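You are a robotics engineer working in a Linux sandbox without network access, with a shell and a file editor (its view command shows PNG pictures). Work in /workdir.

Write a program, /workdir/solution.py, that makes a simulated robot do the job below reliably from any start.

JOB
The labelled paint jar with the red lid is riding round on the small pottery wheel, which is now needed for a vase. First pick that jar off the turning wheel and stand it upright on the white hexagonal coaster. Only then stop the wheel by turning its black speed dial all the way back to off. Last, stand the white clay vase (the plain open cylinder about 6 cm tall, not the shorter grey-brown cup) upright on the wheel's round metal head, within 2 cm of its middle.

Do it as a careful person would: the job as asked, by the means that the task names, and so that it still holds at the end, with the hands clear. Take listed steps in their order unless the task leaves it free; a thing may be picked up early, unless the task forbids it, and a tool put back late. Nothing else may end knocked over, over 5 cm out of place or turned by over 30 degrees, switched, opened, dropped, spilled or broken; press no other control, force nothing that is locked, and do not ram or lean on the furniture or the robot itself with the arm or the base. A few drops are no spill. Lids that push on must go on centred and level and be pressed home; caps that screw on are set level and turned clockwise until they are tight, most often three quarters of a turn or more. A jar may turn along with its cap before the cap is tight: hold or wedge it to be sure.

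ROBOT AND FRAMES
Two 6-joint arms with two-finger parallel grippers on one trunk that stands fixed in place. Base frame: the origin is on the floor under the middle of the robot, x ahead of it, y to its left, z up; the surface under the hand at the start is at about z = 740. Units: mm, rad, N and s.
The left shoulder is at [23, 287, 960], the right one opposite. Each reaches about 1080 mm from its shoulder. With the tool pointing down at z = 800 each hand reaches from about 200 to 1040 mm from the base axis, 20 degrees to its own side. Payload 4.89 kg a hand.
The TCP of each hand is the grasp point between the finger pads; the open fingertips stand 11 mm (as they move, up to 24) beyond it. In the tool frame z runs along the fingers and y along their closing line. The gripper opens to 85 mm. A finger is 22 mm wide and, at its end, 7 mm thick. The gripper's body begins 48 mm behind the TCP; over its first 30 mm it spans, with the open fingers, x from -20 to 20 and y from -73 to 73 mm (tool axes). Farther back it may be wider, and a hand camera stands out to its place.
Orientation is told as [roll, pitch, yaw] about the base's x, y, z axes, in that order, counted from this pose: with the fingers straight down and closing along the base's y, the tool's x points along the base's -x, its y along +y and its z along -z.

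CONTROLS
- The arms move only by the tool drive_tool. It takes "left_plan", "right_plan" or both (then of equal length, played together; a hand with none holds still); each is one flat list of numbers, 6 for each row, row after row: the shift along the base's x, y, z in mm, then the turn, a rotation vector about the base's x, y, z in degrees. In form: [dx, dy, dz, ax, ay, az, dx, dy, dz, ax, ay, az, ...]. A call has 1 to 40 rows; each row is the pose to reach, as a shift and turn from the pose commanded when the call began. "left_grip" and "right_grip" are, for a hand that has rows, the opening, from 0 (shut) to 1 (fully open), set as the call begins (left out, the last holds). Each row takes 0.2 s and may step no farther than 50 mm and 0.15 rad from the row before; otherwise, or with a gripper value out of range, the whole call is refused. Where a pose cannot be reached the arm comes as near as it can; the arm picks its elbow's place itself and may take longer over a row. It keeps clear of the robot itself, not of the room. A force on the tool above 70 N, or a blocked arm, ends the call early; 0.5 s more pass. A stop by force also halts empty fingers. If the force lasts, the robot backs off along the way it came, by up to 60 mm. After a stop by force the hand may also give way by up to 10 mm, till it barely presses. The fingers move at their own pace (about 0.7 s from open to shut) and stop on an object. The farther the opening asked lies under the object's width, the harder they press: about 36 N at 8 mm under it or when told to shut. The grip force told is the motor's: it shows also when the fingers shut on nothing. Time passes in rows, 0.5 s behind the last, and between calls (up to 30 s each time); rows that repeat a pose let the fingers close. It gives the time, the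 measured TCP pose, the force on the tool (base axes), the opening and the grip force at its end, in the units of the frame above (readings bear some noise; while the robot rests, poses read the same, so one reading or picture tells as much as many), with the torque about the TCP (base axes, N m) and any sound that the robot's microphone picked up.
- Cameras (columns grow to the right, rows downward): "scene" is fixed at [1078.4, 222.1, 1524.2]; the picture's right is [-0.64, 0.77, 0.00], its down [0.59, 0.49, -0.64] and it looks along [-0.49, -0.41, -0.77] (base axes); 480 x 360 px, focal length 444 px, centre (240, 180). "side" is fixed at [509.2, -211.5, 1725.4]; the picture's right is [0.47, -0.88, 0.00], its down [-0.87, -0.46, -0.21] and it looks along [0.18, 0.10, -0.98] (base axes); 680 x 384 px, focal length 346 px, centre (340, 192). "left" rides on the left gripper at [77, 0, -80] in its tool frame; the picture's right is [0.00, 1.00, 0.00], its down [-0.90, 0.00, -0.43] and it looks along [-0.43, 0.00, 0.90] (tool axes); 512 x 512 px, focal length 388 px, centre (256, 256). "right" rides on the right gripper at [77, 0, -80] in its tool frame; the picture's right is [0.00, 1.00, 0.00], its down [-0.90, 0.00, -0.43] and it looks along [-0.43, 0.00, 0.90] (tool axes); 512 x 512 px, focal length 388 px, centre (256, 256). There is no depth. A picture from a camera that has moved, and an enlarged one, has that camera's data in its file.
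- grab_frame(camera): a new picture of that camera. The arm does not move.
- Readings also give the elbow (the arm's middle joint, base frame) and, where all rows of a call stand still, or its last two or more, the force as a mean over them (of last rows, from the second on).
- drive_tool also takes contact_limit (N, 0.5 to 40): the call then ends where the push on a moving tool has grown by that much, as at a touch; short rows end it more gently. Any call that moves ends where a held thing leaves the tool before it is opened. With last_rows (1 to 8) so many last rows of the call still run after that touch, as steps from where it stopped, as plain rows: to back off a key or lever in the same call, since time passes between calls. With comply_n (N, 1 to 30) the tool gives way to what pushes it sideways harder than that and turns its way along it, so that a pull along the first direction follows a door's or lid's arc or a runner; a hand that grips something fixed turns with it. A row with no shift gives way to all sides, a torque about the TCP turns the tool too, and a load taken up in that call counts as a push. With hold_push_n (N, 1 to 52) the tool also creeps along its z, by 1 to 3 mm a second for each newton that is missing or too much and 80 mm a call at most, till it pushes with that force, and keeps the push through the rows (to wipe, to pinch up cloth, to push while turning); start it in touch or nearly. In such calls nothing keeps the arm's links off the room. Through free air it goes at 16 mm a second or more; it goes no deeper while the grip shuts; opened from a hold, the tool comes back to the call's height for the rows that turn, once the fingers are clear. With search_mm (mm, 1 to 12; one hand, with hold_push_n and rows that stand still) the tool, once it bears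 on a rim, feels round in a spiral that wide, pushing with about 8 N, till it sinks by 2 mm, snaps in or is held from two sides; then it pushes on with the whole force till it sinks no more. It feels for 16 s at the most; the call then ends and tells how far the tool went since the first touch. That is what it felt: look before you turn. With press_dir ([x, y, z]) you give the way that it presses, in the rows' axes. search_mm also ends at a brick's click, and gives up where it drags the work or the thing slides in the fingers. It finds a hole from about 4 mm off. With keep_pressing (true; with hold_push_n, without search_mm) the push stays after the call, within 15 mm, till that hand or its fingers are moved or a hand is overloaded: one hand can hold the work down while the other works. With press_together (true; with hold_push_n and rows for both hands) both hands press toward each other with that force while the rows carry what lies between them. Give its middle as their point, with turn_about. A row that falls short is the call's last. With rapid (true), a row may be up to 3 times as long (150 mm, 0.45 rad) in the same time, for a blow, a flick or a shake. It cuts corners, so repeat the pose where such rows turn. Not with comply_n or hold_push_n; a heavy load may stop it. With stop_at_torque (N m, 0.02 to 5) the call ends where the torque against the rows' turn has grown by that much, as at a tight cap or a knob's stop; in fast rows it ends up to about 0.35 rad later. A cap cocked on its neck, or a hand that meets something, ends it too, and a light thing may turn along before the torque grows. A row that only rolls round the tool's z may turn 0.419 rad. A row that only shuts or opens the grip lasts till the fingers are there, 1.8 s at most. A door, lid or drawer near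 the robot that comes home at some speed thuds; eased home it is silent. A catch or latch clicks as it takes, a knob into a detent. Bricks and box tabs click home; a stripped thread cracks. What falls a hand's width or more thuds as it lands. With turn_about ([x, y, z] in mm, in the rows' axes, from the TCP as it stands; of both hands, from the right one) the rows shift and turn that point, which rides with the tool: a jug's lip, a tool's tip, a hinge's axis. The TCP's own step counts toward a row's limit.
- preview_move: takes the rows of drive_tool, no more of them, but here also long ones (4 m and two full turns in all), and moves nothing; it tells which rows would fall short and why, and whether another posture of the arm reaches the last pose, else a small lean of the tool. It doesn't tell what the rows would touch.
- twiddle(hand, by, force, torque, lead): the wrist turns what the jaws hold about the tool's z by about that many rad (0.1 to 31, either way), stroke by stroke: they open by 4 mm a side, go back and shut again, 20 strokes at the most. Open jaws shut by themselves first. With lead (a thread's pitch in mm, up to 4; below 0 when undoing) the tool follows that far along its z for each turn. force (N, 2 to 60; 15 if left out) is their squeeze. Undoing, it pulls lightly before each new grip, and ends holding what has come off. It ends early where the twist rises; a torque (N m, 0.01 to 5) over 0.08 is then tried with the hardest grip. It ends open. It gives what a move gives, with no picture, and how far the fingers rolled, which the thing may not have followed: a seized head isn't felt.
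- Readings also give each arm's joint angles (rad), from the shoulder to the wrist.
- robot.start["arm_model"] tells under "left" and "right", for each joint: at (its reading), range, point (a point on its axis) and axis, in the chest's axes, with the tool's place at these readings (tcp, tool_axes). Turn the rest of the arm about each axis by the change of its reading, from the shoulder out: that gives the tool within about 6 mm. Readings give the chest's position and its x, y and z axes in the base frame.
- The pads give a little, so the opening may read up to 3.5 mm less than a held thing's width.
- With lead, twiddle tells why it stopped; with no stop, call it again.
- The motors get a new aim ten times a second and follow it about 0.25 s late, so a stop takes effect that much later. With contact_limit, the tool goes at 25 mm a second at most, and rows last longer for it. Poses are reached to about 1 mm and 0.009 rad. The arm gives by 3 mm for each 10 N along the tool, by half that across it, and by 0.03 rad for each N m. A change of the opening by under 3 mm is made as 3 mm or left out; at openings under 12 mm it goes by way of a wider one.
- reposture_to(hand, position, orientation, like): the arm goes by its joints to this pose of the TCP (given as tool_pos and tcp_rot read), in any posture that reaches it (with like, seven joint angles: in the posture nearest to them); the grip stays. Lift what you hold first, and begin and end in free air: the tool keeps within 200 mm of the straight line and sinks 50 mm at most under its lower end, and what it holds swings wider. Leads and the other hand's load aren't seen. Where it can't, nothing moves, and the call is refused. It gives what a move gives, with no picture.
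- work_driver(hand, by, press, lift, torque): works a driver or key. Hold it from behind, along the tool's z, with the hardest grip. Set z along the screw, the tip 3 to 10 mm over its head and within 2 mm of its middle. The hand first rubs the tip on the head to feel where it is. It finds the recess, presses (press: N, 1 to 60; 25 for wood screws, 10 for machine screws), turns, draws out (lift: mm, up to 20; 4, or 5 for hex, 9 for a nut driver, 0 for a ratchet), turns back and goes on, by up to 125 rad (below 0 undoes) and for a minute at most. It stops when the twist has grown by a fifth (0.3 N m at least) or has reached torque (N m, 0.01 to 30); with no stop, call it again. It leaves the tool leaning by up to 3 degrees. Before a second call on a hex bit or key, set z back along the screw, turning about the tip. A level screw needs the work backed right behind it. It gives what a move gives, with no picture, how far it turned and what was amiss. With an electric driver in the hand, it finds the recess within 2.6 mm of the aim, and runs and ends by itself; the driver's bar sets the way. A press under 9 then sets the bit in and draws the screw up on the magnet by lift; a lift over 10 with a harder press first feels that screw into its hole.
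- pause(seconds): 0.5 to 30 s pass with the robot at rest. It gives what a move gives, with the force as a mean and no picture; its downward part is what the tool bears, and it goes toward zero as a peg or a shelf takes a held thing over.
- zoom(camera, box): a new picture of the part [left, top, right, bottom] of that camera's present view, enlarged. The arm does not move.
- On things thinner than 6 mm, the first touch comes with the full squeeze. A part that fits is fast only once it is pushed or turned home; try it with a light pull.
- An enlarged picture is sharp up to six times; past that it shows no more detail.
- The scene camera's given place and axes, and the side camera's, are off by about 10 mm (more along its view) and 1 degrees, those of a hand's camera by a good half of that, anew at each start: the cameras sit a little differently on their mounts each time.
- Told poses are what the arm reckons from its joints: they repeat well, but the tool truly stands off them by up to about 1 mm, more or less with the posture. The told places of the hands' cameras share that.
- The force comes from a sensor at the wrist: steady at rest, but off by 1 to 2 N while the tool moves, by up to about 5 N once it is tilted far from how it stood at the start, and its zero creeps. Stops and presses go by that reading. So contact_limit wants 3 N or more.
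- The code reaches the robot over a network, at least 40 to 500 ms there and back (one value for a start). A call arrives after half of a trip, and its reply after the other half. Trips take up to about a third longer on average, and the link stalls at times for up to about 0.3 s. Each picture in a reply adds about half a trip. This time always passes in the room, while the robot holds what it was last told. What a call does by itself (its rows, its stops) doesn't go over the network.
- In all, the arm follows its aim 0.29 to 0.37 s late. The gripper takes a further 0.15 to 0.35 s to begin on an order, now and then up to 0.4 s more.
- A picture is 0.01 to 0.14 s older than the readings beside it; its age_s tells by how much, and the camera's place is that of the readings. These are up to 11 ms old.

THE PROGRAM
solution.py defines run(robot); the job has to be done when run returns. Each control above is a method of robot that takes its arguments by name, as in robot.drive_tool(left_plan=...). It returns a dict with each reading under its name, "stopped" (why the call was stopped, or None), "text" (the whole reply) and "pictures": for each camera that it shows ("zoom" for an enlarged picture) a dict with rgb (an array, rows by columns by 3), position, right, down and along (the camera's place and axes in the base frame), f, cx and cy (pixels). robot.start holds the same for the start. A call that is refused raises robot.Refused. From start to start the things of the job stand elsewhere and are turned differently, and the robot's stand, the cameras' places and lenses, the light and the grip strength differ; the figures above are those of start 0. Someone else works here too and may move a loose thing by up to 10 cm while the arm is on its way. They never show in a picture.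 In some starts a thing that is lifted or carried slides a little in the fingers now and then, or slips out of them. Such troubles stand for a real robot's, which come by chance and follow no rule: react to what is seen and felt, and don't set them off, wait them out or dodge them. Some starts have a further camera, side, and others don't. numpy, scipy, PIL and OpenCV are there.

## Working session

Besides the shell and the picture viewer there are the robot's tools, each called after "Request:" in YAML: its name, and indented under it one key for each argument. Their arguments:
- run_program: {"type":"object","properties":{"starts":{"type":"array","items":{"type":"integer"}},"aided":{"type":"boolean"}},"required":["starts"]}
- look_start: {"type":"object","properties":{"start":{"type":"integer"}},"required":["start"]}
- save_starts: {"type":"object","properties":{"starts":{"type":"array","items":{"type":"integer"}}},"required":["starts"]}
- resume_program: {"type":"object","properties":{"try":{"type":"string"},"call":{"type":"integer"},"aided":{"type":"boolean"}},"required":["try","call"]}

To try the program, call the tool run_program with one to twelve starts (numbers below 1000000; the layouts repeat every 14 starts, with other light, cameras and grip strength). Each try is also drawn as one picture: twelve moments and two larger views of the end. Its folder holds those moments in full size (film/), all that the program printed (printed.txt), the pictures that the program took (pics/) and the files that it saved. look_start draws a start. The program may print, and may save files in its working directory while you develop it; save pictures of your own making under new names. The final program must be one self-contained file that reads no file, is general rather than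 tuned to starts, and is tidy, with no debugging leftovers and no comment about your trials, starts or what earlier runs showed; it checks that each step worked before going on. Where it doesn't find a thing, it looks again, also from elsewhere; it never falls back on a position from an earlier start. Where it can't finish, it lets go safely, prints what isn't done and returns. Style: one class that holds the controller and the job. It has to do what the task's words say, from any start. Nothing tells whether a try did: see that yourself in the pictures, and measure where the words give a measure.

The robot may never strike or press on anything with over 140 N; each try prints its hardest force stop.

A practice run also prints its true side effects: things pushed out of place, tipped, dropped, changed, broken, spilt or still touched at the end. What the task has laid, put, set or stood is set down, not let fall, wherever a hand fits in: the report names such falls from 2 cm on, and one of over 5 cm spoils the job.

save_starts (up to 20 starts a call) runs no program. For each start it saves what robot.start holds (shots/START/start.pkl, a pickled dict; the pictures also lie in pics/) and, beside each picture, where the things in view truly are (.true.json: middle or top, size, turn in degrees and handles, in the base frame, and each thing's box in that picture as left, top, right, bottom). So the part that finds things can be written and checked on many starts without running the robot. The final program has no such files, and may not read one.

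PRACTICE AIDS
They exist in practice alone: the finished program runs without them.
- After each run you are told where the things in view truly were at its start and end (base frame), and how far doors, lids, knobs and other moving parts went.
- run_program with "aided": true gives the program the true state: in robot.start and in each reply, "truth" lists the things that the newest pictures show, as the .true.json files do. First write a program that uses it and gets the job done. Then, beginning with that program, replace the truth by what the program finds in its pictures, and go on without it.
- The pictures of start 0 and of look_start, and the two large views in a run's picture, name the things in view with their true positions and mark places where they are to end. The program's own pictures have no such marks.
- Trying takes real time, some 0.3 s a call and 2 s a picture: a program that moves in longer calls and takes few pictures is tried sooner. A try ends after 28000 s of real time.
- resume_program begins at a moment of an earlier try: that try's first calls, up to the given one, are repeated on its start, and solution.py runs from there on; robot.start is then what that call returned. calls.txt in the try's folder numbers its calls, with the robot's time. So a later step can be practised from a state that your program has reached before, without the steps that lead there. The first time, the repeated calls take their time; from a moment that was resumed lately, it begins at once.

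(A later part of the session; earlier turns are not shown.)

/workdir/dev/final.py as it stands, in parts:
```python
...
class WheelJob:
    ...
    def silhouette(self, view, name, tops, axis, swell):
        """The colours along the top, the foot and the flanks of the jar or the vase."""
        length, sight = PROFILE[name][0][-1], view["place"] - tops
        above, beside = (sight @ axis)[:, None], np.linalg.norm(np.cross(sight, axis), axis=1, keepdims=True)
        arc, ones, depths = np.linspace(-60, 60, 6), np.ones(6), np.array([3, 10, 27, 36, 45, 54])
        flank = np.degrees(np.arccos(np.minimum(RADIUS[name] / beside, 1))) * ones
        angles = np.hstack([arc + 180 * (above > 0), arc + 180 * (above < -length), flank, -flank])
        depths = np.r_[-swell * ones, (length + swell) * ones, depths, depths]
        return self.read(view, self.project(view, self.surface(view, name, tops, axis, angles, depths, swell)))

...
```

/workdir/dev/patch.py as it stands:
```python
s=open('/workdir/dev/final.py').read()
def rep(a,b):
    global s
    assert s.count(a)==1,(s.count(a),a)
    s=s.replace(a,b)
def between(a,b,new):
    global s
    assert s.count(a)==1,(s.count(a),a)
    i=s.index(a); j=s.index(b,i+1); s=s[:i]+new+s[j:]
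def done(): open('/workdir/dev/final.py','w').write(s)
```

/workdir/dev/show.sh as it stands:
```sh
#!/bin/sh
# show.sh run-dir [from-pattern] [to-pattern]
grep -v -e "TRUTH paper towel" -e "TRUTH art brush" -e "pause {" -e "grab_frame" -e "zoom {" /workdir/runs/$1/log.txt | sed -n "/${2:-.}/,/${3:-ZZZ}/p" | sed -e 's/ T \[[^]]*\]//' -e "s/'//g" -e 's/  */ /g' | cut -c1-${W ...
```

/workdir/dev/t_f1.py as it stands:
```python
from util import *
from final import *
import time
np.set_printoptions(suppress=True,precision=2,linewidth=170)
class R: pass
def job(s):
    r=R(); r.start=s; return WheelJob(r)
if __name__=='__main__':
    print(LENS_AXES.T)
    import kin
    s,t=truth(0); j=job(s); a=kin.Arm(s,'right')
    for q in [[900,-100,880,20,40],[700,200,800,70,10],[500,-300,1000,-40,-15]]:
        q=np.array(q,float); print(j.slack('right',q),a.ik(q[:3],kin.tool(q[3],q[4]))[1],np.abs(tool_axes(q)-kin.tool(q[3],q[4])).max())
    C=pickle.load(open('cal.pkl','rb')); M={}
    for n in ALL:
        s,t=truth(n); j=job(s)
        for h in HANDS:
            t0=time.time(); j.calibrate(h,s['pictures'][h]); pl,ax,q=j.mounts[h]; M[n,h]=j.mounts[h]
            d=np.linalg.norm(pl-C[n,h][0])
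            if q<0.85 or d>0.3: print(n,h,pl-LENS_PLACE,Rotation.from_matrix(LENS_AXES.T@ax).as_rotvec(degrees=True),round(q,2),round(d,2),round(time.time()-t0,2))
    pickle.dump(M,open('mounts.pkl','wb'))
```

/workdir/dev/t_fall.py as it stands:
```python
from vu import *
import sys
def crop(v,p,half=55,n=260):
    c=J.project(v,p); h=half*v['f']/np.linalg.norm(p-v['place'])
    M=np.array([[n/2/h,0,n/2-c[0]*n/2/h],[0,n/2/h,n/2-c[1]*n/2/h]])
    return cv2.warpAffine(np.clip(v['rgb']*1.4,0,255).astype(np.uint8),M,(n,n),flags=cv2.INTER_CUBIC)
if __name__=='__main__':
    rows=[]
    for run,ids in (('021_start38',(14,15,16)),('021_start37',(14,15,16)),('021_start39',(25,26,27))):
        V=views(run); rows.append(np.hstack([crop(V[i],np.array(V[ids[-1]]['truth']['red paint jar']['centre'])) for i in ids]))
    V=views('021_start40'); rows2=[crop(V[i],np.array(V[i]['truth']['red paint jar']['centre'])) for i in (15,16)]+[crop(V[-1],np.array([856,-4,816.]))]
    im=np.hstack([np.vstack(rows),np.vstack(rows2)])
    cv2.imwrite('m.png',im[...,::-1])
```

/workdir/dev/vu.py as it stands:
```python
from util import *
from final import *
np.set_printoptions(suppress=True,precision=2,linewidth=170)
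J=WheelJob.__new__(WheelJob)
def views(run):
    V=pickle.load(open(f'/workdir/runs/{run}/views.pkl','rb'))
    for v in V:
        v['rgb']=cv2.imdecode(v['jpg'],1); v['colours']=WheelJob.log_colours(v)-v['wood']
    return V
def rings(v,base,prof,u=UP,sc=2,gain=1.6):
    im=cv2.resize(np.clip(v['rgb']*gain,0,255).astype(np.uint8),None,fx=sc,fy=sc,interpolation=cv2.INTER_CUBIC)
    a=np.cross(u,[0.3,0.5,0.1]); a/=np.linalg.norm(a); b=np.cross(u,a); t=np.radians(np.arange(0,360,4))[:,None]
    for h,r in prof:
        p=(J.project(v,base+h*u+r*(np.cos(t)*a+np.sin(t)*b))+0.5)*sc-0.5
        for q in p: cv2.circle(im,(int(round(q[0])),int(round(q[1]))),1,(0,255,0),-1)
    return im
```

```bash
cd /workdir; python dev/rec.py '025_*' | cut -c1-700; W=180 sh dev/show.sh 025_start48 'INJECT' | head -50
```

```text
== 025_start43
pick set[501 -34 781 27 40 ]
INJECT jar 85 of 506 F:0.85 [778.9 -38.9 795.7] -90 -0.9948369354629426 err [-1.1 0.1 6.7] STAND set[728 66 774 -53 -50 ] F:0.95 [723.8 74.9 762.1] 128 0.2242292238536214 err [-1.2 1.9 -4.9] STAND set[600 25 774 18 -45 ] pick set[501 -34 781 27 40 ] RESULT jar [501. -36. 777.] [503. -34. 743.] pick set[1017 -50 876 13 40 ] pick set[501 -35 781 27 40 ]
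INJECT jar 80 of 505 MOVED damp clay tile [792. -57. 752.] pick BLOCKED#141 MOVED damp clay cup [863. -107. 775.] set[501 -35 781 27 40 ] RESULT jar [501. -37. 777.] [503. -34. 743.] pick set[1009 -50 883 -29 50 ]
INJECT vase 86 of 362 nf0.91 F:0.96 [914.7 267. 763.3] -52 -0.1643562881615725 err [-2.3 4. 0.3] STAND set[904 152 771 -18 5 ] F:0.96 [908.5 158.6 763.3] 69 -0.34788221345087994 err [1.5 4.6 0.3] STAND set[816 71 781 -15 55 ] pick FAIL pick set[1009 -50 883 -29 50 ] RESULT vase [1010. -49. 873.] [1011. -48. 842.]
== 025_start44
pick set[324 310 781 60 40 ]
INJECT jar 95 of 459 pick set[324 310 781 60 40 ] RESULT jar [322. 308. 777.] [324. 312. 743.] pick set[708 579 876 25 40 ] DROP#64 pick FAIL pick set[324 313 781 60 40 ]
INJECT jar 115 of 24 nf0.91 nf0.43 nf0.43 nf0.37 nf0.41 nf0.39 nf0.39 nf0.39 Not done the jar was not found
== 025_start48
pick set[378 394 781 65 40 ]
INJECT jar 82 of 396 F:0.98 [509. 543.9 765.9] -158 -0.04773285943200966 err [1. 0.9 -1.1] STAND Not done no hand can bring the jar to its place
== 025_start49
pick set[721 256 781 37 40 ]
INJECT jar 81 of 424 F:0.97 [826.5 163.1 764.3] 126 0.09736554741725305 err [-0.5 2.1 -2.7] STAND set[650 68 774 -19 -45 ] pick set[721 256 781 -2 40 ] RESULT jar [721. 256. 777.] [723. 256. 743.] pick set[984 -84 876 12 40 ] pick set[721 256 781 37 40 ]
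INJECT jar 105 of 424 pick FAIL nf0.46 F:0.85 [948.3 89. 786.7] 46 -0.8705145188442154 err [-0.7 -2. 1.7] STAND set[735 -15 774 -103 -40 ] F:0.91 [733.8 -14.8 763.7] 71 0.05242074086575825 err [-1.2 -0.8 -2.3] STAND set[861 112 774 -12 25 ] pick set[721 256 781 -2 40 ] RESULT jar [721. 256. 777.] [723. 256. 743.] pick set[976 -84 883 -26 45 ]
INJECT vase 104 of 496 nf0.95 F:0.97 [991.4 311.9 759.3] 65 0.30732623724862496 err [4.4 3.9 -2.7] STAND set[861 112 771 -22 15 ] F:0.95 [857.3 124.7 769.3] 45 -0.8786131195345042 err [2.3 7.7 7.3] STAND BLOCKED#258 F:0.97 [856.7 120.7 763.5] 65 -0.24137083259588524 err [1.7 3.7 1.5] STAND set[777 27 781 -19 45 ] pick set[976 -84 883 12 25 ] RESULT vase [978. -84. 873.] [976. -85. 842.]
== 025_start50
pick set[681 85 781 29 40 ]
INJECT jar 94 of 337 nf0.42 F:0.94 [678.3 28. 772.3] -90 0.9985379422049737 err [0.3 1. 2.3] pick set[681 85 781 29 40 ] RESULT jar [681. 86. 777.] [681. 88. 743.] pick set[984 -83 876 12 40 ] pick set[681 85 781 29 40 ]
INJECT jar 105 of 338 pick set[681 85 781 29 40 ] RESULT jar [677. 87. 777.] [679. 89. 743.] pick set[976 -83 883 -26 45 ]
INJECT vase 32 of 465 nf0.92 nf0.8  F:0.98 [849. 396.2 764.7] 94 -0.2130023395455769 err [0. 3.2 2.7] STAND DROP#181 F:0.9 [864.4 408. 767.1] 90 -0.9930683754859823 err [0.4 4. 4.1] STAND BLOCKED#198 F:0.91 [864.8 410.6 768.7] 98 -0.9431504828196839 err [0.8 6.6 5.7] STAND DROP#218 F:0.97 [871. 418. 765.3] 49 -0.2391468259355954 err [2. 4. 3.3] STAND set[862 114 771 -21 -5 ] F:0.97 [865.3 118.9 766.5] 61 -0.30488892338041035 err [0.3 4.9 4.5] STAND set[947 284 781 -0 55 ] DROP#263 nf0.35 F:0.99 [755.6 291.7 765.5] 56 -0.3092767120497058 err [1.6 3.7 3.5] STAND set[862 114 781 -11 25 ] pick set[976 -83 883 12 25 ] RESULT vase [977. -82. 873.] [976. -85. 842.]
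== 025_start55
pick set[795 164 781 30 42]
INJECT jar 98 of 351 nf0.41 F:0.95 [811.7 160.5 770.1] 159 0.16843036851061205 err [-0.3 2.5 -3.9] STAND set[677 -57 774 19 -35 ] pick set[795 164 781 30 40 ] RESULT jar [795. 163. 777.] [796. 164. 743.] pick set[1053 -84 876 16 47] DROP#92 pick set[795 164 781 -9 40 ]
INJECT jar 88 of 56 pick set[795 164 781 -9 40 ] DROP#121 pick set[795 164 781 -9 40 ] RESULT jar [795. 165. 777.] [796. 164. 743.] pick set[847 28 781 -17 7]
INJECT vase 64 of 271 nf0.9  F:0.93 [865. 83.6 764.1] 70 -0.9847823920554918 err [1. 6.6 2.1] STAND BLOCKED#190 F:0.96 [858.6 81.6 763.9] 82 -0.2854133438988554 err [-0.4 3.6 1.9] STAND set[762 -55 771 -35 5 ] F:0.98 [769.4 -42.7 767.3] 41 -0.8127672364348865 err [3.4 6.3 5.3] STAND BLOCKED#230 pick FAIL nf0.34 F:0.97 [768.8 -44.9 759.3] 54 0.22066208841990045 err [2.8 4.1 -2.7] STAND set[1017 283 781 -0 35 ] pick set[804 -13 781 -21 20 ] pick set[1045 -84 883 16 42] RESULT vase [1053. -83. 873.] [1047. -85. 842.]
INJECT jar 82 of 396
 #32 t=102.3 l rows=7 {} -> [632.1 579.8 925.1 36.8 40.2] F [ 0.1 -2.1 0.4] open 53.5 32.6 
 TRUTH red paint jar [629. 579. 921.] tilt 0 now None
 #33 t=104.0 l rows=4 {left_grip: 0.68} -> [585.3 544.3 925.1 42. 40. ] F [-0.4 -1.6 1.6] open 58.0 0.0 
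 TRUTH red paint jar [506. 546. 767.] tilt 90 now None
 TRUTH dry clay vase [497. 610. 771.] tilt 0 now None
 #34 t=106.3 l rows=3 {left_grip: 0.0} -> [585.4 544.3 925.2 42. 40. ] F [-0.2 -1.6 1.3] open 0.0 24.3 
 TRUTH red paint jar [508. 543. 767.] tilt 90 now None
let_go
 #35 t=108.7 l rows=3 {left_grip: 1.0} -> [585.4 544.3 925.2 42. 40. ] F [-0.4 -1.5 1.3] open 84.8 0.1 
 #36 t=111.4 l rows=9 {} -> [555.8 517.4 995.2 42.1 39.6] F [-0.5 -1.9 1.2] open 84.8 0.1 
 #37 t=114.5 l rows=11 {left_grip: 1.0} -> [606.2 555.6 969. 28. -5.7] F [ 0.1 -0.1 -0.5] open 84.8 0.1 
 search jar z 803 [(0.5, [505.2, 538.2]), (0.29, [546.1, 553.9])] err [-2.8 -4.8]
find_fallen jar [585.4 544.3 849.4]
 body jar [14] 0.9 [509.4 544.3 771.7] -150 0.0 err [1.4 1.3 4.7]
 #40 t=123.2 l rows=19 {left_grip: 1.0} -> [ 591.7 446.2 1000.3 129.7 21.9] F [-0.9 -0.2 -0.8] open 84.8 0.0 
 #43 t=128.4 l rows=13 {left_grip: 1.0} -> [ 427.5 445.6 1000.2 50.1 21.7] F [ 0.9 -1.3 0.6] open 84.8 0.1 
 body jar [15, 16] 0.95 [509.4 544.3 766.9] -165 0.0 err [ 1.4 1.3 -0.1]
 body jar [15, 16] 0.98 [509.4 544.3 765.1] -157 0.0 err [ 1.4 1.3 -1.9]
 body jar [15, 16] 0.98 [509.4 543.5 766.7] -157 0.0 err [ 1.4 0.5 -0.3]
 body jar [15, 16] 0.98 [509. 543.9 765.9] -158 -0.04773285943200966 err [ 1. 0.9 -1.1]
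 = find_fallen (array([509. , 543.9, 765.9]), array([-0.9, -0.4, 0. ]))
stand_up jar [509. 543.9 765.9] [-0.9 -0.4 0. ]
free_spot jar
Not done no hand can bring the jar to its place
```

```bash
cd /workdir; grep -n INJECT runs/025_start44/log.txt; awk '/INJECT/{n++} n>=2' runs/025_start44/log.txt | grep -v -e "pause {" -e grab_frame | sed -e 's/ T \[[^]]*\]//' -e 's/  */ /g' | cut -c1-150 | head -24
```

```text
70:INJECT jar 95 of 459
173:INJECT jar 115 of 24
INJECT jar 115 of 24
 #91 t=232.0 r rows=7 {} -> [325.9 315.2 925.1 60.4 39.7] F [-1. 0.8 -1.6] open 53.2 40.3 
 TRUTH red paint jar [326. 315. 920.] tilt 2 now None
 #92 t=233.4 r rows=3 {'right_grip': 0.69} -> [325. 313. 925.3 60.5 40.1] F [-1.4 1.3 -0.3] open 58.4 0.0 heard: thud
 TRUTH red paint jar [112. 315. 109.] tilt 22 now None
 #93 t=235.6 r rows=3 {'right_grip': 0.0} -> [325.1 313. 925.3 60.5 40.2] F [-1.4 0.7 -1. ] open 0.0 31.0 heard: thud
 TRUTH red paint jar [190. 333. 27.] tilt 90 now None
let_go
 #94 t=238.0 r rows=3 {'right_grip': 1.0} -> [325.1 313. 925.3 60.5 40.2] F [-1.3 0.5 -1.5] open 85.2 0.0 
 #95 t=240.7 r rows=9 {} -> [305.1 277.9 995. 60.5 40.1] F [-1.7 1. -1.3] open 85.2 0.0 
 #96 t=243.7 r rows=11 {'right_grip': 1.0} -> [333.4 328.3 959.5 60.1 -5.8] F [ 0.6 -0.2 0.5] open 85.2 0.1 
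 search jar z 803 [(0.2, [228.8, 282.9]), (0.18, [229.8, 344.6])] err [ 38.8 -50.1]
find_fallen jar [325.1 313. 810.4]
 body jar [23] 0.43 [317.1 305. 778.7] -180 -1.0 err [127.1 -28. 751.7]
 #99 t=249.1 r rows=6 {'right_grip': 1.0} -> [ 333.5 328.7 1026.4 60.1 -5.9] F [ 0.1 -0.7 -0.3] open 85.2 0.1 
 search jar z 803 [(0.21, [219.4, 307.6]), (0.18, [211.7, 345.4])] err [ 29.4 -25.4]
find_fallen jar [325.1 313. 810.4]
 body jar [24] 0.43 [213.1 321. 771.7] 0 0.0 err [ 23.1 -12. 744.7]
park right
 #102 t=254.6 r rows=26 {'right_grip': 1.0} -> [ 333.4 328.6 1026.2 60.1 -6. ] F [ 0.2 -0.7 -0.7] open 85.2 0.1 
 search jar z 803 [(0.24, [970.7, 124.6]), (0.24, [854.7, 669.7]), (0.22, [805.1, 509.5])] err [ 780.7 -208.4]
 search jar z 803 [(0.55, [636.3, -211.3]), (0.36, [730.4, -189.9]), (0.35, [787.2, -188.7])] err [ 446.3 -544.3]
 #107 t=259.9 r rows=20 {'right_grip': 1.0} -> [ 333.4 328.6 1026.2 60.1 -6. ] F [ 0. -0.3 -0.7] open 85.2 0.1 
 search jar z 0 [(0.0, None)] err None
```

```bash
cd /workdir; f(){ grep -v -e "pause {" -e grab_frame runs/$1/log.txt | sed -e 's/ T \[[^]]*\]//' -e "s/'//g" -e 's/  */ /g' | grep -B$3 -A$4 "#$2 " | cut -c1-210; echo; }; f 025_start50 181 5 2; f 025_start50 218 5 2; f 025_start50 263 6 2; f 025_start55 92 5 2;  f 025_start55 121 5 2; f 025_start44 64 5 2
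```

```text
 = free_spot [862.6 114.3 803. ]
 #177 t=440.8 l rows=25 {} -> [848.8 405.3 841.5 93.3 -65.1] F [ 2.2 1.2 -1.2] open 85.1 0.1 
 #178 t=442.9 l rows=7 {contact_limit: 8, left_grip: 0.78} -> [848.3 406. 816.2 93.8 -65.1] F [ 2.1 1.2 -0.7] open 66.4 0.1 
 #179 t=445.9 l rows=11 {contact_limit: 8} -> [848.4 405.5 772.4 93.8 -65.1] F [ 2. 1.3 -0.4] open 66.4 0.1 
 #180 t=447.7 l rows=3 {left_grip: 0.0} -> [848.6 405.5 772.4 93.8 -64.9] F [ 2. 1.4 -0.6] open 46.5 24.6 
 #181 t=449.4 l rows=5 {} -> [848.9 405.5 802.5 93.9 -64.9] F [2. 1.6 0.2] open 35.6 0.2 stopped in row 5 (left hand): the held thing left the tool 
 TRUTH dry clay vase [861. 404. 763.] tilt 88 now None
let_go

 #214 t=534.5 l rows=22 {} -> [861.1 405.1 838.3 54. 50. ] F [0.2 1.7 0.9] open 85.1 0.0 
 #215 t=536.6 l rows=7 {contact_limit: 8, left_grip: 0.78} -> [860.1 404.9 814.2 54. 50. ] F [0.6 1.9 0.2] open 66.4 0.2 
 #216 t=539.8 l rows=12 {contact_limit: 8} -> [861.3 404.7 768.4 54. 50. ] F [0.7 1.6 0.5] open 66.4 0.1 
 TRUTH dry clay vase [865. 407. 762.] tilt 89 now None
 #217 t=541.7 l rows=3 {left_grip: 0.0} -> [861.3 404.6 768.8 53.6 50. ] F [0.7 1.8 3.1] open 45.9 24.7 
 #218 t=543.7 l rows=5 {} -> [861.1 404. 807.2 53.7 50.6] F [-1.3 0.8 11.6] open 14.0 5.7 stopped in row 5 (left hand): the held thing left the tool 
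 TRUTH dry clay vase [869. 413. 762.] tilt 89 now None
let_go

 #259 t=640.7 l rows=8 {contact_limit: 8, left_grip: 0.78} -> [870.4 127.4 818.6 61.3 -35.1] F [ 0. 0.2 -0.5] open 66.1 0.0 
 #260 t=643.8 l rows=12 {contact_limit: 8} -> [869.3 127.2 773.7 61.3 -34.7] F [ 0.4 0.6 -0.7] open 66.1 0.0 
 #261 t=646.1 l rows=3 {left_grip: 0.0} -> [869.3 127.3 774.1 61.3 -34.7] F [ 0.2 0.4 -0.6] open 45.9 24.9 
 #262 t=647.8 l rows=5 {} -> [869.2 127. 803.9 61.3 -34.7] F [ 0.3 0.3 -1.8] open 45.9 25.0 
 TRUTH dry clay vase [863. 115. 792.] tilt 89 now None
set_down vase [947.1 284.2 781. -0.1 55. ]
 #263 t=649.4 l rows=26 {} -> [869.8 127.9 924.4 61.5 -34.4] F [-0.2 0.4 -0.9] open 19.9 2.5 stopped in row 6 (left hand): the held thing left the tool 
 TRUTH dry clay vase [864. 215. 763.] tilt 88 now None
let_go

 #90 t=260.0 r rows=3 {right_grip: 0.0} -> [793.6 161.4 781.9 30.1 47.3] F [ 0.7 -0.8 0.8] open 52.1 30.0 
 #91 t=262.5 r rows=5 {} -> [793.4 161.5 811.8 30.1 47.5] F [-0.1 -0.4 0. ] open 50.8 29.7 
 TRUTH red paint jar [810. 171. 777.] tilt 0 now None
 = pick True
set_down jar [1053. -84.7 876.4 16.3 47.5]
 #92 t=264.3 r rows=15 {} -> [815.9 139.4 926.2 29.1 47.3] F [-0.1 -0.7 0. ] open 25.9 1.9 stopped in row 6 (right hand): the held thing left the tool 
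 TRUTH red paint jar [831. 128. 774.] tilt 14 now None
let_go

 #119 t=328.6 l rows=3 {left_grip: 0.0} -> [728.5 127.3 775.4 -13. 40. ] F [-0.2 -0.1 -0.8] open 53.5 29.5 
 #120 t=330.4 l rows=5 {} -> [728.4 127.1 805. -13. 40. ] F [-0.1 0.6 -2.2] open 53.5 29.2 
 TRUTH red paint jar [729. 127. 800.] tilt 0 now None
 = pick True
set_down jar [795.3 164. 781.4 -9.3 40. ]
 #121 t=332.2 l rows=12 {} -> [739.1 133.8 924.8 -12.6 39.9] F [-0.4 0.4 -1.4] open 5.9 2.4 stopped in row 5 (left hand): the held thing left the tool 
 TRUTH red paint jar [730. 134. 770.] tilt 0 now None
let_go

 #62 t=166.5 l rows=3 {left_grip: 0.0} -> [321.3 306.8 781.3 59.9 39.9] F [-1.5 0.9 1.4] open 52.4 41.1 
 #63 t=168.4 l rows=5 {} -> [321.4 307.2 811.2 59.9 39.9] F [-1.2 0.9 -0.2] open 52.4 41.1 
 TRUTH red paint jar [322. 308. 807.] tilt 0 now None
 = pick True
set_down jar [708.6 579.2 876.4 25.4 40. ]
 #64 t=170.0 l rows=18 {} -> [321.1 307.1 922.7 59.7 39.9] F [-1.7 1.1 0.6] open 0.0 12.8 stopped in row 4 (left hand): the held thing left the tool 
 TRUTH red paint jar [331. 325. 777.] tilt 2 now None
let_go
```

```bash
cd /workdir; for r in 025_start43 025_start49 025_start50 025_start55; do echo == $r; sed -n '/INJECT vase/,$p' runs/$r/log.txt | grep -e "body vase" -e "TRUTH dry" -e "^stand_up" -e "^find_fallen" | sed -e 's/  */ /g' -e 's/\(\.[0-9][0-9]\)[0-9]*/\1/g' | cut -c1-110 | head -34; done
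```

```text
== 025_start43
 TRUTH dry clay vase [981. 223. 918.] tilt 1 now None
 TRUTH dry clay vase [917. 264. 763.] tilt 88 now None
find_fallen vase [985.3 163.8 803. ]
 body vase [39] 0.6 [917.3 259.8 771.5] 120 0.0 err [ 0.3 -3.2 8.5]
 body vase [40, 41] 0.83 [912.5 269.4 761.9] -60 0.0 err [-4.5 6.4 -1.1]
 body vase [40, 41] 0.95 [914.3 265.8 767.3] -51 -0.30 err [-2.7 2.8 4.3]
 body vase [40, 41] 0.95 [914.3 266.6 764.1] -52 -0.22 err [-2.7 3.6 1.1]
 body vase [40, 41] 0.96 [914.7 267. 763.3] -52 -0.16 err [-2.3 4. 0.3]
stand_up vase [914.7 267. 763.3] [ 0.6 -0.8 0. ]
 TRUTH dry clay vase [912. 267. 763.] tilt 88 now None
 TRUTH dry clay vase [912. 266. 792.] tilt 88 now None
 TRUTH dry clay vase [904. 155. 795.] tilt 86 now None
 TRUTH dry clay vase [903. 155. 764.] tilt 86 now None
 TRUTH dry clay vase [908. 153. 763.] tilt 88 now None
find_fallen vase [904.5 152.4 803. ]
 body vase [43] 0.99 [904.5 156.4 771.5] -105 0.0 err [-2.5 2.4 8.5]
 body vase [44, 45] 0.83 [909.3 161.2 761.9] 75 0.0 err [ 2.3 7.2 -1.1]
 body vase [44, 45] 0.96 [909.3 159.4 763.7] -118 0.22 err [2.3 5.4 0.7]
 body vase [44, 45] 0.96 [908.5 158.6 762.9] 69 -0.34 err [ 1.5 4.6 -0.1]
 body vase [44, 45] 0.96 [908.5 158.6 763.3] 69 -0.34 err [1.5 4.6 0.3]
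stand_up vase [908.5 158.6 763.3] [0.4 0.9 0. ]
 TRUTH dry clay vase [907. 154. 792.] tilt 89 now None
 TRUTH dry clay vase [822. 69. 817.] tilt 1 now None
 TRUTH dry clay vase [823. 69. 779.] tilt 2 now None
 TRUTH dry clay vase [823. 69. 772.] tilt 1 now None
 TRUTH dry clay vase [881. 91. 771.] tilt 0 now None
 TRUTH dry clay vase [881. 91. 801.] tilt 0 now None
 TRUTH dry clay vase [1009. -50. 924.] tilt 0 now None
 TRUTH dry clay vase [1009. -50. 886.] tilt 0 now None
 TRUTH dry clay vase [1009. -49. 874.] tilt 1 now None
== 025_start49
 TRUTH dry clay vase [916. 304. 916.] tilt 0 now None
 TRUTH dry clay vase [987. 307. 763.] tilt 88 now None
find_fallen vase [925.4 244.5 803. ]
 body vase [47] 0.76 [985.4 304.5 771.5] 0 1.0 err [-1.6 -3.5 9.5]
 body vase [47, 48] 0.69 [985.4 314.1 761.9] -120 0.0 err [-1.6 6.1 -0.1]
 body vase [47, 48] 0.98 [989. 312.3 760.1] 60 0.24 err [ 2. 4.3 -1.9]
 body vase [47, 48] 0.97 [991.4 311.5 759.3] 63 0.28 err [ 4.4 3.5 -2.7]
 body vase [47, 48] 0.97 [991.4 311.9 759.3] 65 0.30 err [ 4.4 3.9 -2.7]
stand_up vase [991.4 311.9 759.3] [0.4 0.9 0. ]
 TRUTH dry clay vase [988. 315. 763.] tilt 88 now None
 TRUTH dry clay vase [988. 315. 792.] tilt 88 now None
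 TRUTH dry clay vase [858. 116. 817.] tilt 89 now None
 TRUTH dry clay vase [858. 115. 779.] tilt 88 now None
 TRUTH dry clay vase [858. 115. 763.] tilt 89 now None
 TRUTH dry clay vase [855. 117. 762.] tilt 88 now None
find_fallen vase [861.9 112.7 803. ]
 body vase [52] 0.99 [853.9 116.7 771.5] -120 0.0 err [-1.1 -0.3 9.5]
 body vase [53, 54] 0.76 [853.9 121.5 766.7] -180 -1.0 err [-1.1 4.5 4.7]
 body vase [53, 54] 0.96 [855.7 121.5 768.5] 45 -0.90 err [0.7 4.5 6.5]
 body vase [53, 54] 0.96 [857.3 124.7 769.3] 45 -0.87 err [2.3 7.7 7.3]
 body vase [53, 54] 0.95 [857.3 124.7 769.3] 45 -0.87 err [2.3 7.7 7.3]
stand_up vase [857.3 124.7 769.3] [-0. -0. -1.]
find_fallen vase [857.3 124.7 800.8]
 body vase [56] 1.0 [853.3 116.7 771.5] 60 0.0 err [-1.7 -0.3 9.5]
 body vase [57, 58] 0.82 [858.1 121.5 766.7] 75 0.0 err [3.1 4.5 4.7]
 body vase [57, 58] 0.94 [856.3 121.5 766.7] 70 -0.31 err [1.3 4.5 4.7]
 body vase [57, 58] 0.97 [857.1 119.9 762.7] 64 -0.29 err [2.1 2.9 0.7]
 body vase [57, 58] 0.97 [856.7 120.7 763.5] 65 -0.24 err [1.7 3.7 1.5]
stand_up vase [856.7 120.7 763.5] [0.4 0.9 0. ]
 TRUTH dry clay vase [855. 116. 792.] tilt 88 now None
 TRUTH dry clay vase [785. 24. 818.] tilt 2 now None
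 TRUTH dry clay vase [785. 24. 779.] tilt 2 now None
 TRUTH dry clay vase [785. 24. 772.] tilt 2 now None
 TRUTH dry clay vase [785. 25. 800.] tilt 1 now None
== 025_start50
 TRUTH dry clay vase [855. 333. 915.] tilt 0 now None
 TRUTH dry clay vase [840. 391. 762.] tilt 88 now None
 TRUTH dry clay vase [849. 393. 762.] tilt 90 now None
find_fallen vase [871.8 275. 803. ]
 body vase [34] 0.86 [847.8 391. 771.5] -180 -1.0 err [-1.2 -2. 9.5]
 body vase [35, 36] 0.64 [847.8 395.8 771.5] -90 0.0 err [-1.2 2.8 9.5]
 body vase [35, 36] 0.69 [847.8 395.8 767.9] 90 0.0 err [-1.2 2.8 5.9]
 body vase [35, 36] 0.79 [847. 395. 766.3] 97 0.0 err [-2. 2. 4.3]
 body vase [35, 36] 0.8 [847.4 394.6 766.7] 97 0.0 err [-1.6 1.6 4.7]
find_fallen vase [871.8 275. 803. ]
 body vase [37] 0.9 [839.8 395. 771.5] 120 0.0 err [-9.2 2. 9.5]
 body vase [38, 39] 0.82 [849.4 399.8 766.7] 105 0.0 err [0.4 6.8 4.7]
 body vase [38, 39] 0.97 [849.4 396.2 766.7] 91 -0.25 err [0.4 3.2 4.7]
 body vase [38, 39] 0.98 [848.6 396.2 765.9] 91 -0.25 err [-0.4 3.2 3.9]
 body vase [38, 39] 0.98 [849. 396.2 764.7] 94 -0.21 err [0. 3.2 2.7]
stand_up vase [849. 396.2 764.7] [-0.1 1. 0. ]
 TRUTH dry clay vase [861. 404. 763.] tilt 88 now None
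find_fallen vase [849. 396.2 788.7]
 body vase [44] 1.0 [861. 404.2 771.5] 90 0.0 err [-3. 0.2 8.5]
 body vase [45, 46] 0.94 [865.8 409. 766.7] -180 -1.0 err [1.8 5. 3.7]
 body vase [45, 46] 0.91 [864. 410.8 766.7] 90 -0.97 err [0. 6.8 3.7]
 body vase [45, 46] 0.89 [864.8 407.6 768.3] 90 -0.99 err [0.8 3.6 5.3]
 body vase [45, 46] 0.9 [864.4 408. 767.1] 90 -0.99 err [0.4 4. 4.1]
stand_up vase [864.4 408. 767.1] [-0. -0. -1.]
find_fallen vase [864.4 408. 798.6]
 body vase [48] 0.99 [864.4 404. 771.5] 90 0.0 err [0.4 0. 8.5]
 body vase [49, 50] 0.96 [864.4 408.8 766.7] -180 -1.0 err [0.4 4.8 3.7]
 body vase [49, 50] 0.91 [864.4 410.6 766.7] 90 -0.98 err [0.4 6.6 3.7]
 body vase [49, 50] 0.89 [864.4 409.8 767.5] 90 -0.93 err [0.4 5.8 4.5]
 body vase [49, 50] 0.91 [864.8 410.6 768.7] 98 -0.94 err [0.8 6.6 5.7]
stand_up vase [864.8 410.6 768.7] [-0. -0. -1.]
 TRUTH dry clay vase [865. 407. 762.] tilt 89 now None
 TRUTH dry clay vase [869. 413. 762.] tilt 89 now None
find_fallen vase [864.8 410.6 800.2]
== 025_start55
 TRUTH dry clay vase [941. 215. 915.] tilt 1 now None
 TRUTH dry clay vase [846. 77. 763.] tilt 88 now None
 TRUTH dry clay vase [864. 77. 762.] tilt 88 now None
find_fallen vase [912.4 160.6 803. ]
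 body vase [39] 1.0 [860.4 80.6 771.5] -90 0.0 err [-3.6 3.6 9.5]
 body vase [40, 41] 0.96 [865.2 80.6 766.7] -180 -1.0 err [1.2 3.6 4.7]
 body vase [40, 41] 0.89 [867. 82.4 761.3] 0 -1.0 err [ 3. 5.4 -0.7]
 body vase [40, 41] 0.88 [863. 81.6 764.5] 45 -0.98 err [-1. 4.6 2.5]
 body vase [40, 41] 0.93 [865. 83.6 764.1] 70 -0.98 err [1. 6.6 2.1]
stand_up vase [865. 83.6 764.1] [-0. -0. -1.]
 TRUTH dry clay vase [859. 78. 762.] tilt 90 now None
find_fallen vase [865. 83.6 795.6]
 body vase [43] 0.97 [853. 75.6 771.5] 90 0.0 err [-6. -2.4 9.5]
 body vase [44, 45] 0.82 [862.6 85.2 761.9] -90 0.0 err [ 3.6 7.2 -0.1]
 body vase [44, 45] 0.94 [859. 85.2 761.9] -90 0.24 err [-0. 7.2 -0.1]
 body vase [44, 45] 0.96 [858.2 82. 763.5] 82 -0.27 err [-0.8 4. 1.5]
 body vase [44, 45] 0.96 [858.6 81.6 763.9] 82 -0.28 err [-0.4 3.6 1.9]
stand_up vase [858.6 81.6 763.9] [0.1 1. 0. ]
 TRUTH dry clay vase [862. 82. 762.] tilt 89 now None
 TRUTH dry clay vase [862. 82. 775.] tilt 87 now None
 TRUTH dry clay vase [766. -53. 798.] tilt 78 now None
 TRUTH dry clay vase [767. -53. 767.] tilt 78 now None
 TRUTH dry clay vase [766. -49. 762.] tilt 90 now None
find_fallen vase [762.8 -56.3 803. ]
 body vase [47] 1.0 [762.8 -48.3 771.5] 60 0.0 err [-3.2 0.7 9.5]
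 body vase [48, 49] 0.94 [767.6 -43.5 761.9] 0 1.0 err [ 1.6 5.5 -0.1]
 body vase [48, 49] 0.94 [769.4 -43.5 767.3] 45 -0.90 err [3.4 5.5 5.3]
 body vase [48, 49] 0.97 [769.4 -42.7 768.9] 45 -0.79 err [3.4 6.3 6.9]
 body vase [48, 49] 0.98 [769.4 -42.7 767.3] 41 -0.81 err [3.4 6.3 5.3]
stand_up vase [769.4 -42.7 767.3] [-0. -0. -1.]
find_fallen vase [ 897.4 -141.7 803. ]
 body vase [53] 0.51 [973.4 -53.7 817.5] 90 0.0 err [207.4 -4.7 55.5]
 body vase [54, 55] 0.34 [997.4 -68.1 836.7] 15 0.0 err [231.4 -19.1 74.7]
find_fallen vase [ 897.4 -141.7 803. ]
```

```bash
cd /workdir/dev; cat > p9.py <<'EOF'
from patch import *
rep('''        angles = np.hstack([arc + 180 * (above > 0), arc + 180 * (above < -length), flank, -flank])
''','''        far_foot = (above < -length) & (name == "jar")  # The vase's underside is no whiter than the bench.
        angles = np.hstack([arc + 180 * (above > 0), arc + 180 * far_foot, flank, -flank])
''')
done()
EOF
python t_ff2.py '022*' '023_start4[56]' '025*' 2>&1 | grep vase | cut -c1-150 > v0.txt; python p9.py; python t_ff2.py '022*' '023_start4[567]' '025*' 2>&1 | grep vase | cut -c1-150 > v1.txt; cut -c5-130 v0.txt; echo; cut -c5-130 v1.txt
```

```text
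start38 vase [50, 51, 52] TRUE [0.99, 0.77, 0.97, 0.97, 0.98] [ 2.5 -1.2  0.9] [ 0.62 -0.75  0.24] [0. 0. 0.]
start40 vase [39, 40, 41] other [0.63, 0.56] None [-0.26  0.97  0.  ] [0. 0. 0.]
start40 vase [42, 43, 44] TRUE [0.75, 0.77, 0.88, 0.89, 0.92] [4.5 1.5 2.3] [ 0.98  0.06 -0.17] [0. 0. 0.]
start40 vase [47, 48, 49] TRUE [0.99, 0.77, 0.95, 0.98, 0.98] [1.7 5.7 3.3] [ 0.49  0.79 -0.36] [0. 0. 0.]
start45 vase [46, 47, 48] TRUE [0.67, 0.89, 0.96, 0.96, 0.97] [-1.2  3.4  1.1] [-0.06  0.94 -0.34] [0. 0. 0.]
start46 vase [37, 38, 39] TRUE [0.86, 0.72, 0.86, 0.88, 0.89] [-1.1  4.1  3.7] [-0.31  0.94 -0.12] [0. 0. 0.]
start43 vase [39, 40, 41] TRUE [0.6, 0.83, 0.95, 0.95, 0.96] [-2.3  4.   0.3] [ 0.61 -0.77 -0.16] [0. 0. 0.]
start43 vase [43, 44, 45] TRUE [0.99, 0.83, 0.96, 0.96, 0.96] [1.5 4.6 0.3] [ 0.34  0.87 -0.35] [0. 0. 0.]
start49 vase [47, 47, 48] TRUE [0.76, 0.69, 0.98, 0.97, 0.97] [ 4.4  3.9 -2.7] [0.41 0.86 0.31] [0. 0. 0.]
start49 vase [52, 53, 54] TRUE [0.99, 0.76, 0.96, 0.96, 0.95] [2.3 7.7 7.3] [ 0.34  0.34 -0.88] [0. 0. 0.]
start49 vase [56, 57, 58] TRUE [1.0, 0.82, 0.94, 0.97, 0.97] [1.7 3.7 1.5] [ 0.41  0.88 -0.24] [0. 0. 0.]
start50 vase [34, 35, 36] TRUE [0.86, 0.64, 0.69, 0.79, 0.8] None [-0.11  0.99  0.  ] [0. 0. 0.]
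start50 vase [37, 38, 39] TRUE [0.9, 0.82, 0.97, 0.98, 0.98] [0.  3.2 2.7] [-0.06  0.98 -0.21] [0. 0. 0.]
start50 vase [44, 45, 46] TRUE [1.0, 0.94, 0.91, 0.89, 0.9] [0.4 4.  4.1] [ 0.    0.12 -0.99] [0. 0. 0.]
start50 vase [48, 49, 50] TRUE [0.99, 0.96, 0.91, 0.89, 0.91] [0.8 6.6 5.7] [-0.05  0.33 -0.94] [0. 0. 0.]
start50 vase [52, 53, 54] TRUE [0.96, 0.75, 0.86, 0.96, 0.97] [2.  4.  3.3] [ 0.64  0.73 -0.24] [0. 0. 0.]
start50 vase [57, 58, 59] TRUE [0.99, 0.88, 0.98, 0.97, 0.97] [0.3 4.9 4.5] [ 0.46  0.84 -0.3 ] [0. 0. 0.]
start50 vase [64, 65, 66] TRUE [0.62, 0.85, 0.98, 0.99, 0.99] [1.6 3.7 3.5] [ 0.53  0.79 -0.31] [0. 0. 0.]
start55 vase [39, 40, 41] TRUE [1.0, 0.96, 0.89, 0.88, 0.93] [1.  6.6 2.1] [ 0.06  0.16 -0.98] [0. 0. 0.]
start55 vase [43, 44, 45] TRUE [0.97, 0.82, 0.94, 0.96, 0.96] [-0.4  3.6  1.9] [ 0.14  0.95 -0.29] [0. 0. 0.]
start55 vase [47, 48, 49] TRUE [1.0, 0.94, 0.94, 0.97, 0.98] [3.4 6.3 5.3] [ 0.44  0.39 -0.81] [0. 0. 0.]
start55 vase [56, 57, 58] TRUE [1.0, 0.73, 0.93, 0.97, 0.97] [ 2.8  4.1 -2.7] [0.57 0.79 0.22] [0. 0. 0.]

start38 vase [50, 51, 52] TRUE [0.99, 0.87, 0.94, 0.93, 0.92] [ 2.9 -2.8  0.3] [ 0.58 -0.79  0.21] [0. 0. 0.]
start40 vase [42, 43, 44] TRUE [0.9, 0.88, 0.94, 0.86, 0.82] None [ 0.98  0.14 -0.14] [0. 0. 0.]
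start40 vase [47, 48, 49] TRUE [0.99, 0.88, 0.83, 0.83, 0.83] None [ 0.44  0.81 -0.38] [0. 0. 0.]
start45 vase [46, 47, 48] TRUE [0.91, 0.92, 0.94, 0.96, 0.97] [-0.4  3.2 -1.1] [-0.14  0.99  0.05] [0. 0. 0.]
start46 vase [37, 38, 39] TRUE [0.85, 0.92, 0.94, 0.97, 0.97] [-0.1  1.7  2.9] [-0.45  0.89  0.1 ] [0. 0. 0.]
start47 vase [47, 48, 49] other [0.92, 0.7, 0.8, 0.84, 0.84] None [-0.11 -0.93 -0.36] [0. 0. 0.]
start47 vase [56, 56, 57] other [0.71, 0.63, 0.62, 0.64, 0.66] None [ 0.96  0.14 -0.24] [0. 0. 0.]
start47 vase [60, 61, 62] other [0.83, 0.82, 0.71, 0.69, 0.68] None [0.89 0.24 0.39] [0. 0. 0.]
start47 vase [64, 65, 66] other [0.82, 0.81, 0.73, 0.74, 0.73] None [0.87 0.16 0.47] [0. 0. 0.]
start47 vase [73, 74, 75] other [0.81, 0.78, 0.75, 0.72, 0.71] None [ 0.  0. -1.] [0. 0. 0.]
start47 vase [76, 77, 78] other [0.78, 0.8, 0.75, 0.74, 0.73] None [ 0.  0. -1.] [0. 0. 0.]
start47 vase [87, 88, 89] other [0.95, 0.79, 0.81, 0.82, 0.82] None [ 0.91 -0.34 -0.22] [0. 0. 0.]
start47 vase [91, 92, 93] other [0.95, 0.77, 0.77, 0.79, 0.78] None [ 0.61 -0.7  -0.36] [0. 0. 0.]
start47 vase [95, 96, 97] other [0.98, 0.77, 0.75, 0.74, 0.73] None [ 0.95 -0.25  0.18] [0. 0. 0.]
start47 vase [99, 100, 101] other [0.95, 0.76, 0.74, 0.74, 0.74] None [ 0.97 -0.2  -0.13] [0. 0. 0.]
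start47 vase [103, 104, 105] other [0.99, 0.8, 0.76, 0.76, 0.76] None [ 0.81 -0.39 -0.43] [0. 0. 0.]
start47 vase [107, 108, 109] other [0.97, 0.78, 0.67, 0.67, 0.67] None [ 0.66  0.75 -0.04] [0. 0. 0.]
start43 vase [39, 40, 41] TRUE [0.64, 0.99, 0.99, 0.99, 0.99] [0.9 0.4 0.5] [-0.55  0.84 -0.05] [0. 0. 0.]
start43 vase [43, 44, 45] TRUE [0.99, 0.92, 0.88, 0.82, 0.82] None [ 0.36  0.86 -0.35] [0. 0. 0.]
start49 vase [47, 47, 48] TRUE [0.94, 0.98, 1.0, 0.94, 1.0] [ 1.   1.5 -0.7] [0.6  0.79 0.08] [0. 0. 0.]
start49 vase [52, 53, 54] TRUE [0.99, 0.89, 0.94, 0.97, 0.97] [2.1 1.1 1.3] [0.37 0.93 0.06] [0. 0. 0.]
start49 vase [56, 57, 58] TRUE [1.0, 0.88, 0.86, 0.84, 0.84] None [ 0.39  0.84 -0.38] [0. 0. 0.]
start50 vase [34, 35, 36] TRUE [0.96, 0.85, 0.91, 0.94, 0.95] [-0.2  1.6  2.9] [-0.18  0.98  0.05] [0. 0. 0.]
start50 vase [37, 38, 39] TRUE [0.99, 0.9, 0.91, 0.79, 0.82] None [-0.13  0.97 -0.2 ] [0. 0. 0.]
start50 vase [44, 45, 46] TRUE [1.0, 0.96, 0.9, 0.74, 0.82] None [-0.08  0.98 -0.17] [0. 0. 0.]
start50 vase [48, 49, 50] TRUE [0.99, 0.95, 0.78, 0.78, 0.79] None [ 0.05 -0.21 -0.98] [0. 0. 0.]
start50 vase [52, 53, 54] TRUE [0.99, 0.9, 0.91, 0.79, 0.83] None [ 0.69  0.71 -0.11] [0. 0. 0.]
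start50 vase [57, 58, 59] TRUE [0.99, 0.91, 0.94, 0.95, 0.97] [-0.1  3.7  2.5] [0.39 0.92 0.07] [0. 0. 0.]
start50 vase [64, 65, 66] TRUE [0.86, 0.99, 0.97, 0.98, 0.98] [0.4 2.1 3.5] [0.51 0.86 0.06] [0. 0. 0.]
start55 vase [39, 40, 41] TRUE [1.0, 0.93, 0.95, 0.99, 0.99] [ 1.2  2.6 -0.3] [0.   0.99 0.1 ] [0. 0. 0.]
start55 vase [43, 44, 45] TRUE [0.98, 0.9, 0.96, 0.98, 0.99] [ 1.4  2.2 -0.9] [0.05 0.99 0.1 ] [0. 0. 0.]
start55 vase [47, 48, 49] TRUE [1.0, 0.94, 0.79, 0.79, 0.78] None [ 0.   -0.35 -0.94] [0. 0. 0.]
start55 vase [56, 57, 58] TRUE [0.96, 0.98, 1.0, 0.96, 1.0] [ 2.2  2.5 -1.1] [0.55 0.82 0.15] [0. 0. 0.]
```

```bash
cd /workdir/dev; cat > t_v3.py <<'EOF'
from t_fall import *
items=[('025_start43',(43,44,45)),('025_start49',(56,57,58)),('025_start50',(44,45,46)),('025_start55',(47,48,49)),('025_start55',(39,40,41)),('022_start40',(47,48,49)),('025_start50',(57,58,59)),('023_start45',(46,47,48))]
C={}
ims=[]
for run,ks in items:
    V=C.setdefault(run,None) or views(run); C[run]=V
    for k in ks:
        t=V[ks[-1]]['truth']['dry clay vase']
        im=crop(V[k],np.array(t['centre']),half=55,n=240); cv2.putText(im,f'{run[-7:]} {k}',(3,14),0,0.5,(0,255,0)); ims.append(im)
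im=np.vstack([np.hstack(ims[i:i+6]) for i in range(0,24,6)]); cv2.imwrite('m.png',im[...,::-1])
EOF
python t_v3.py
```

```text
(no output)
```

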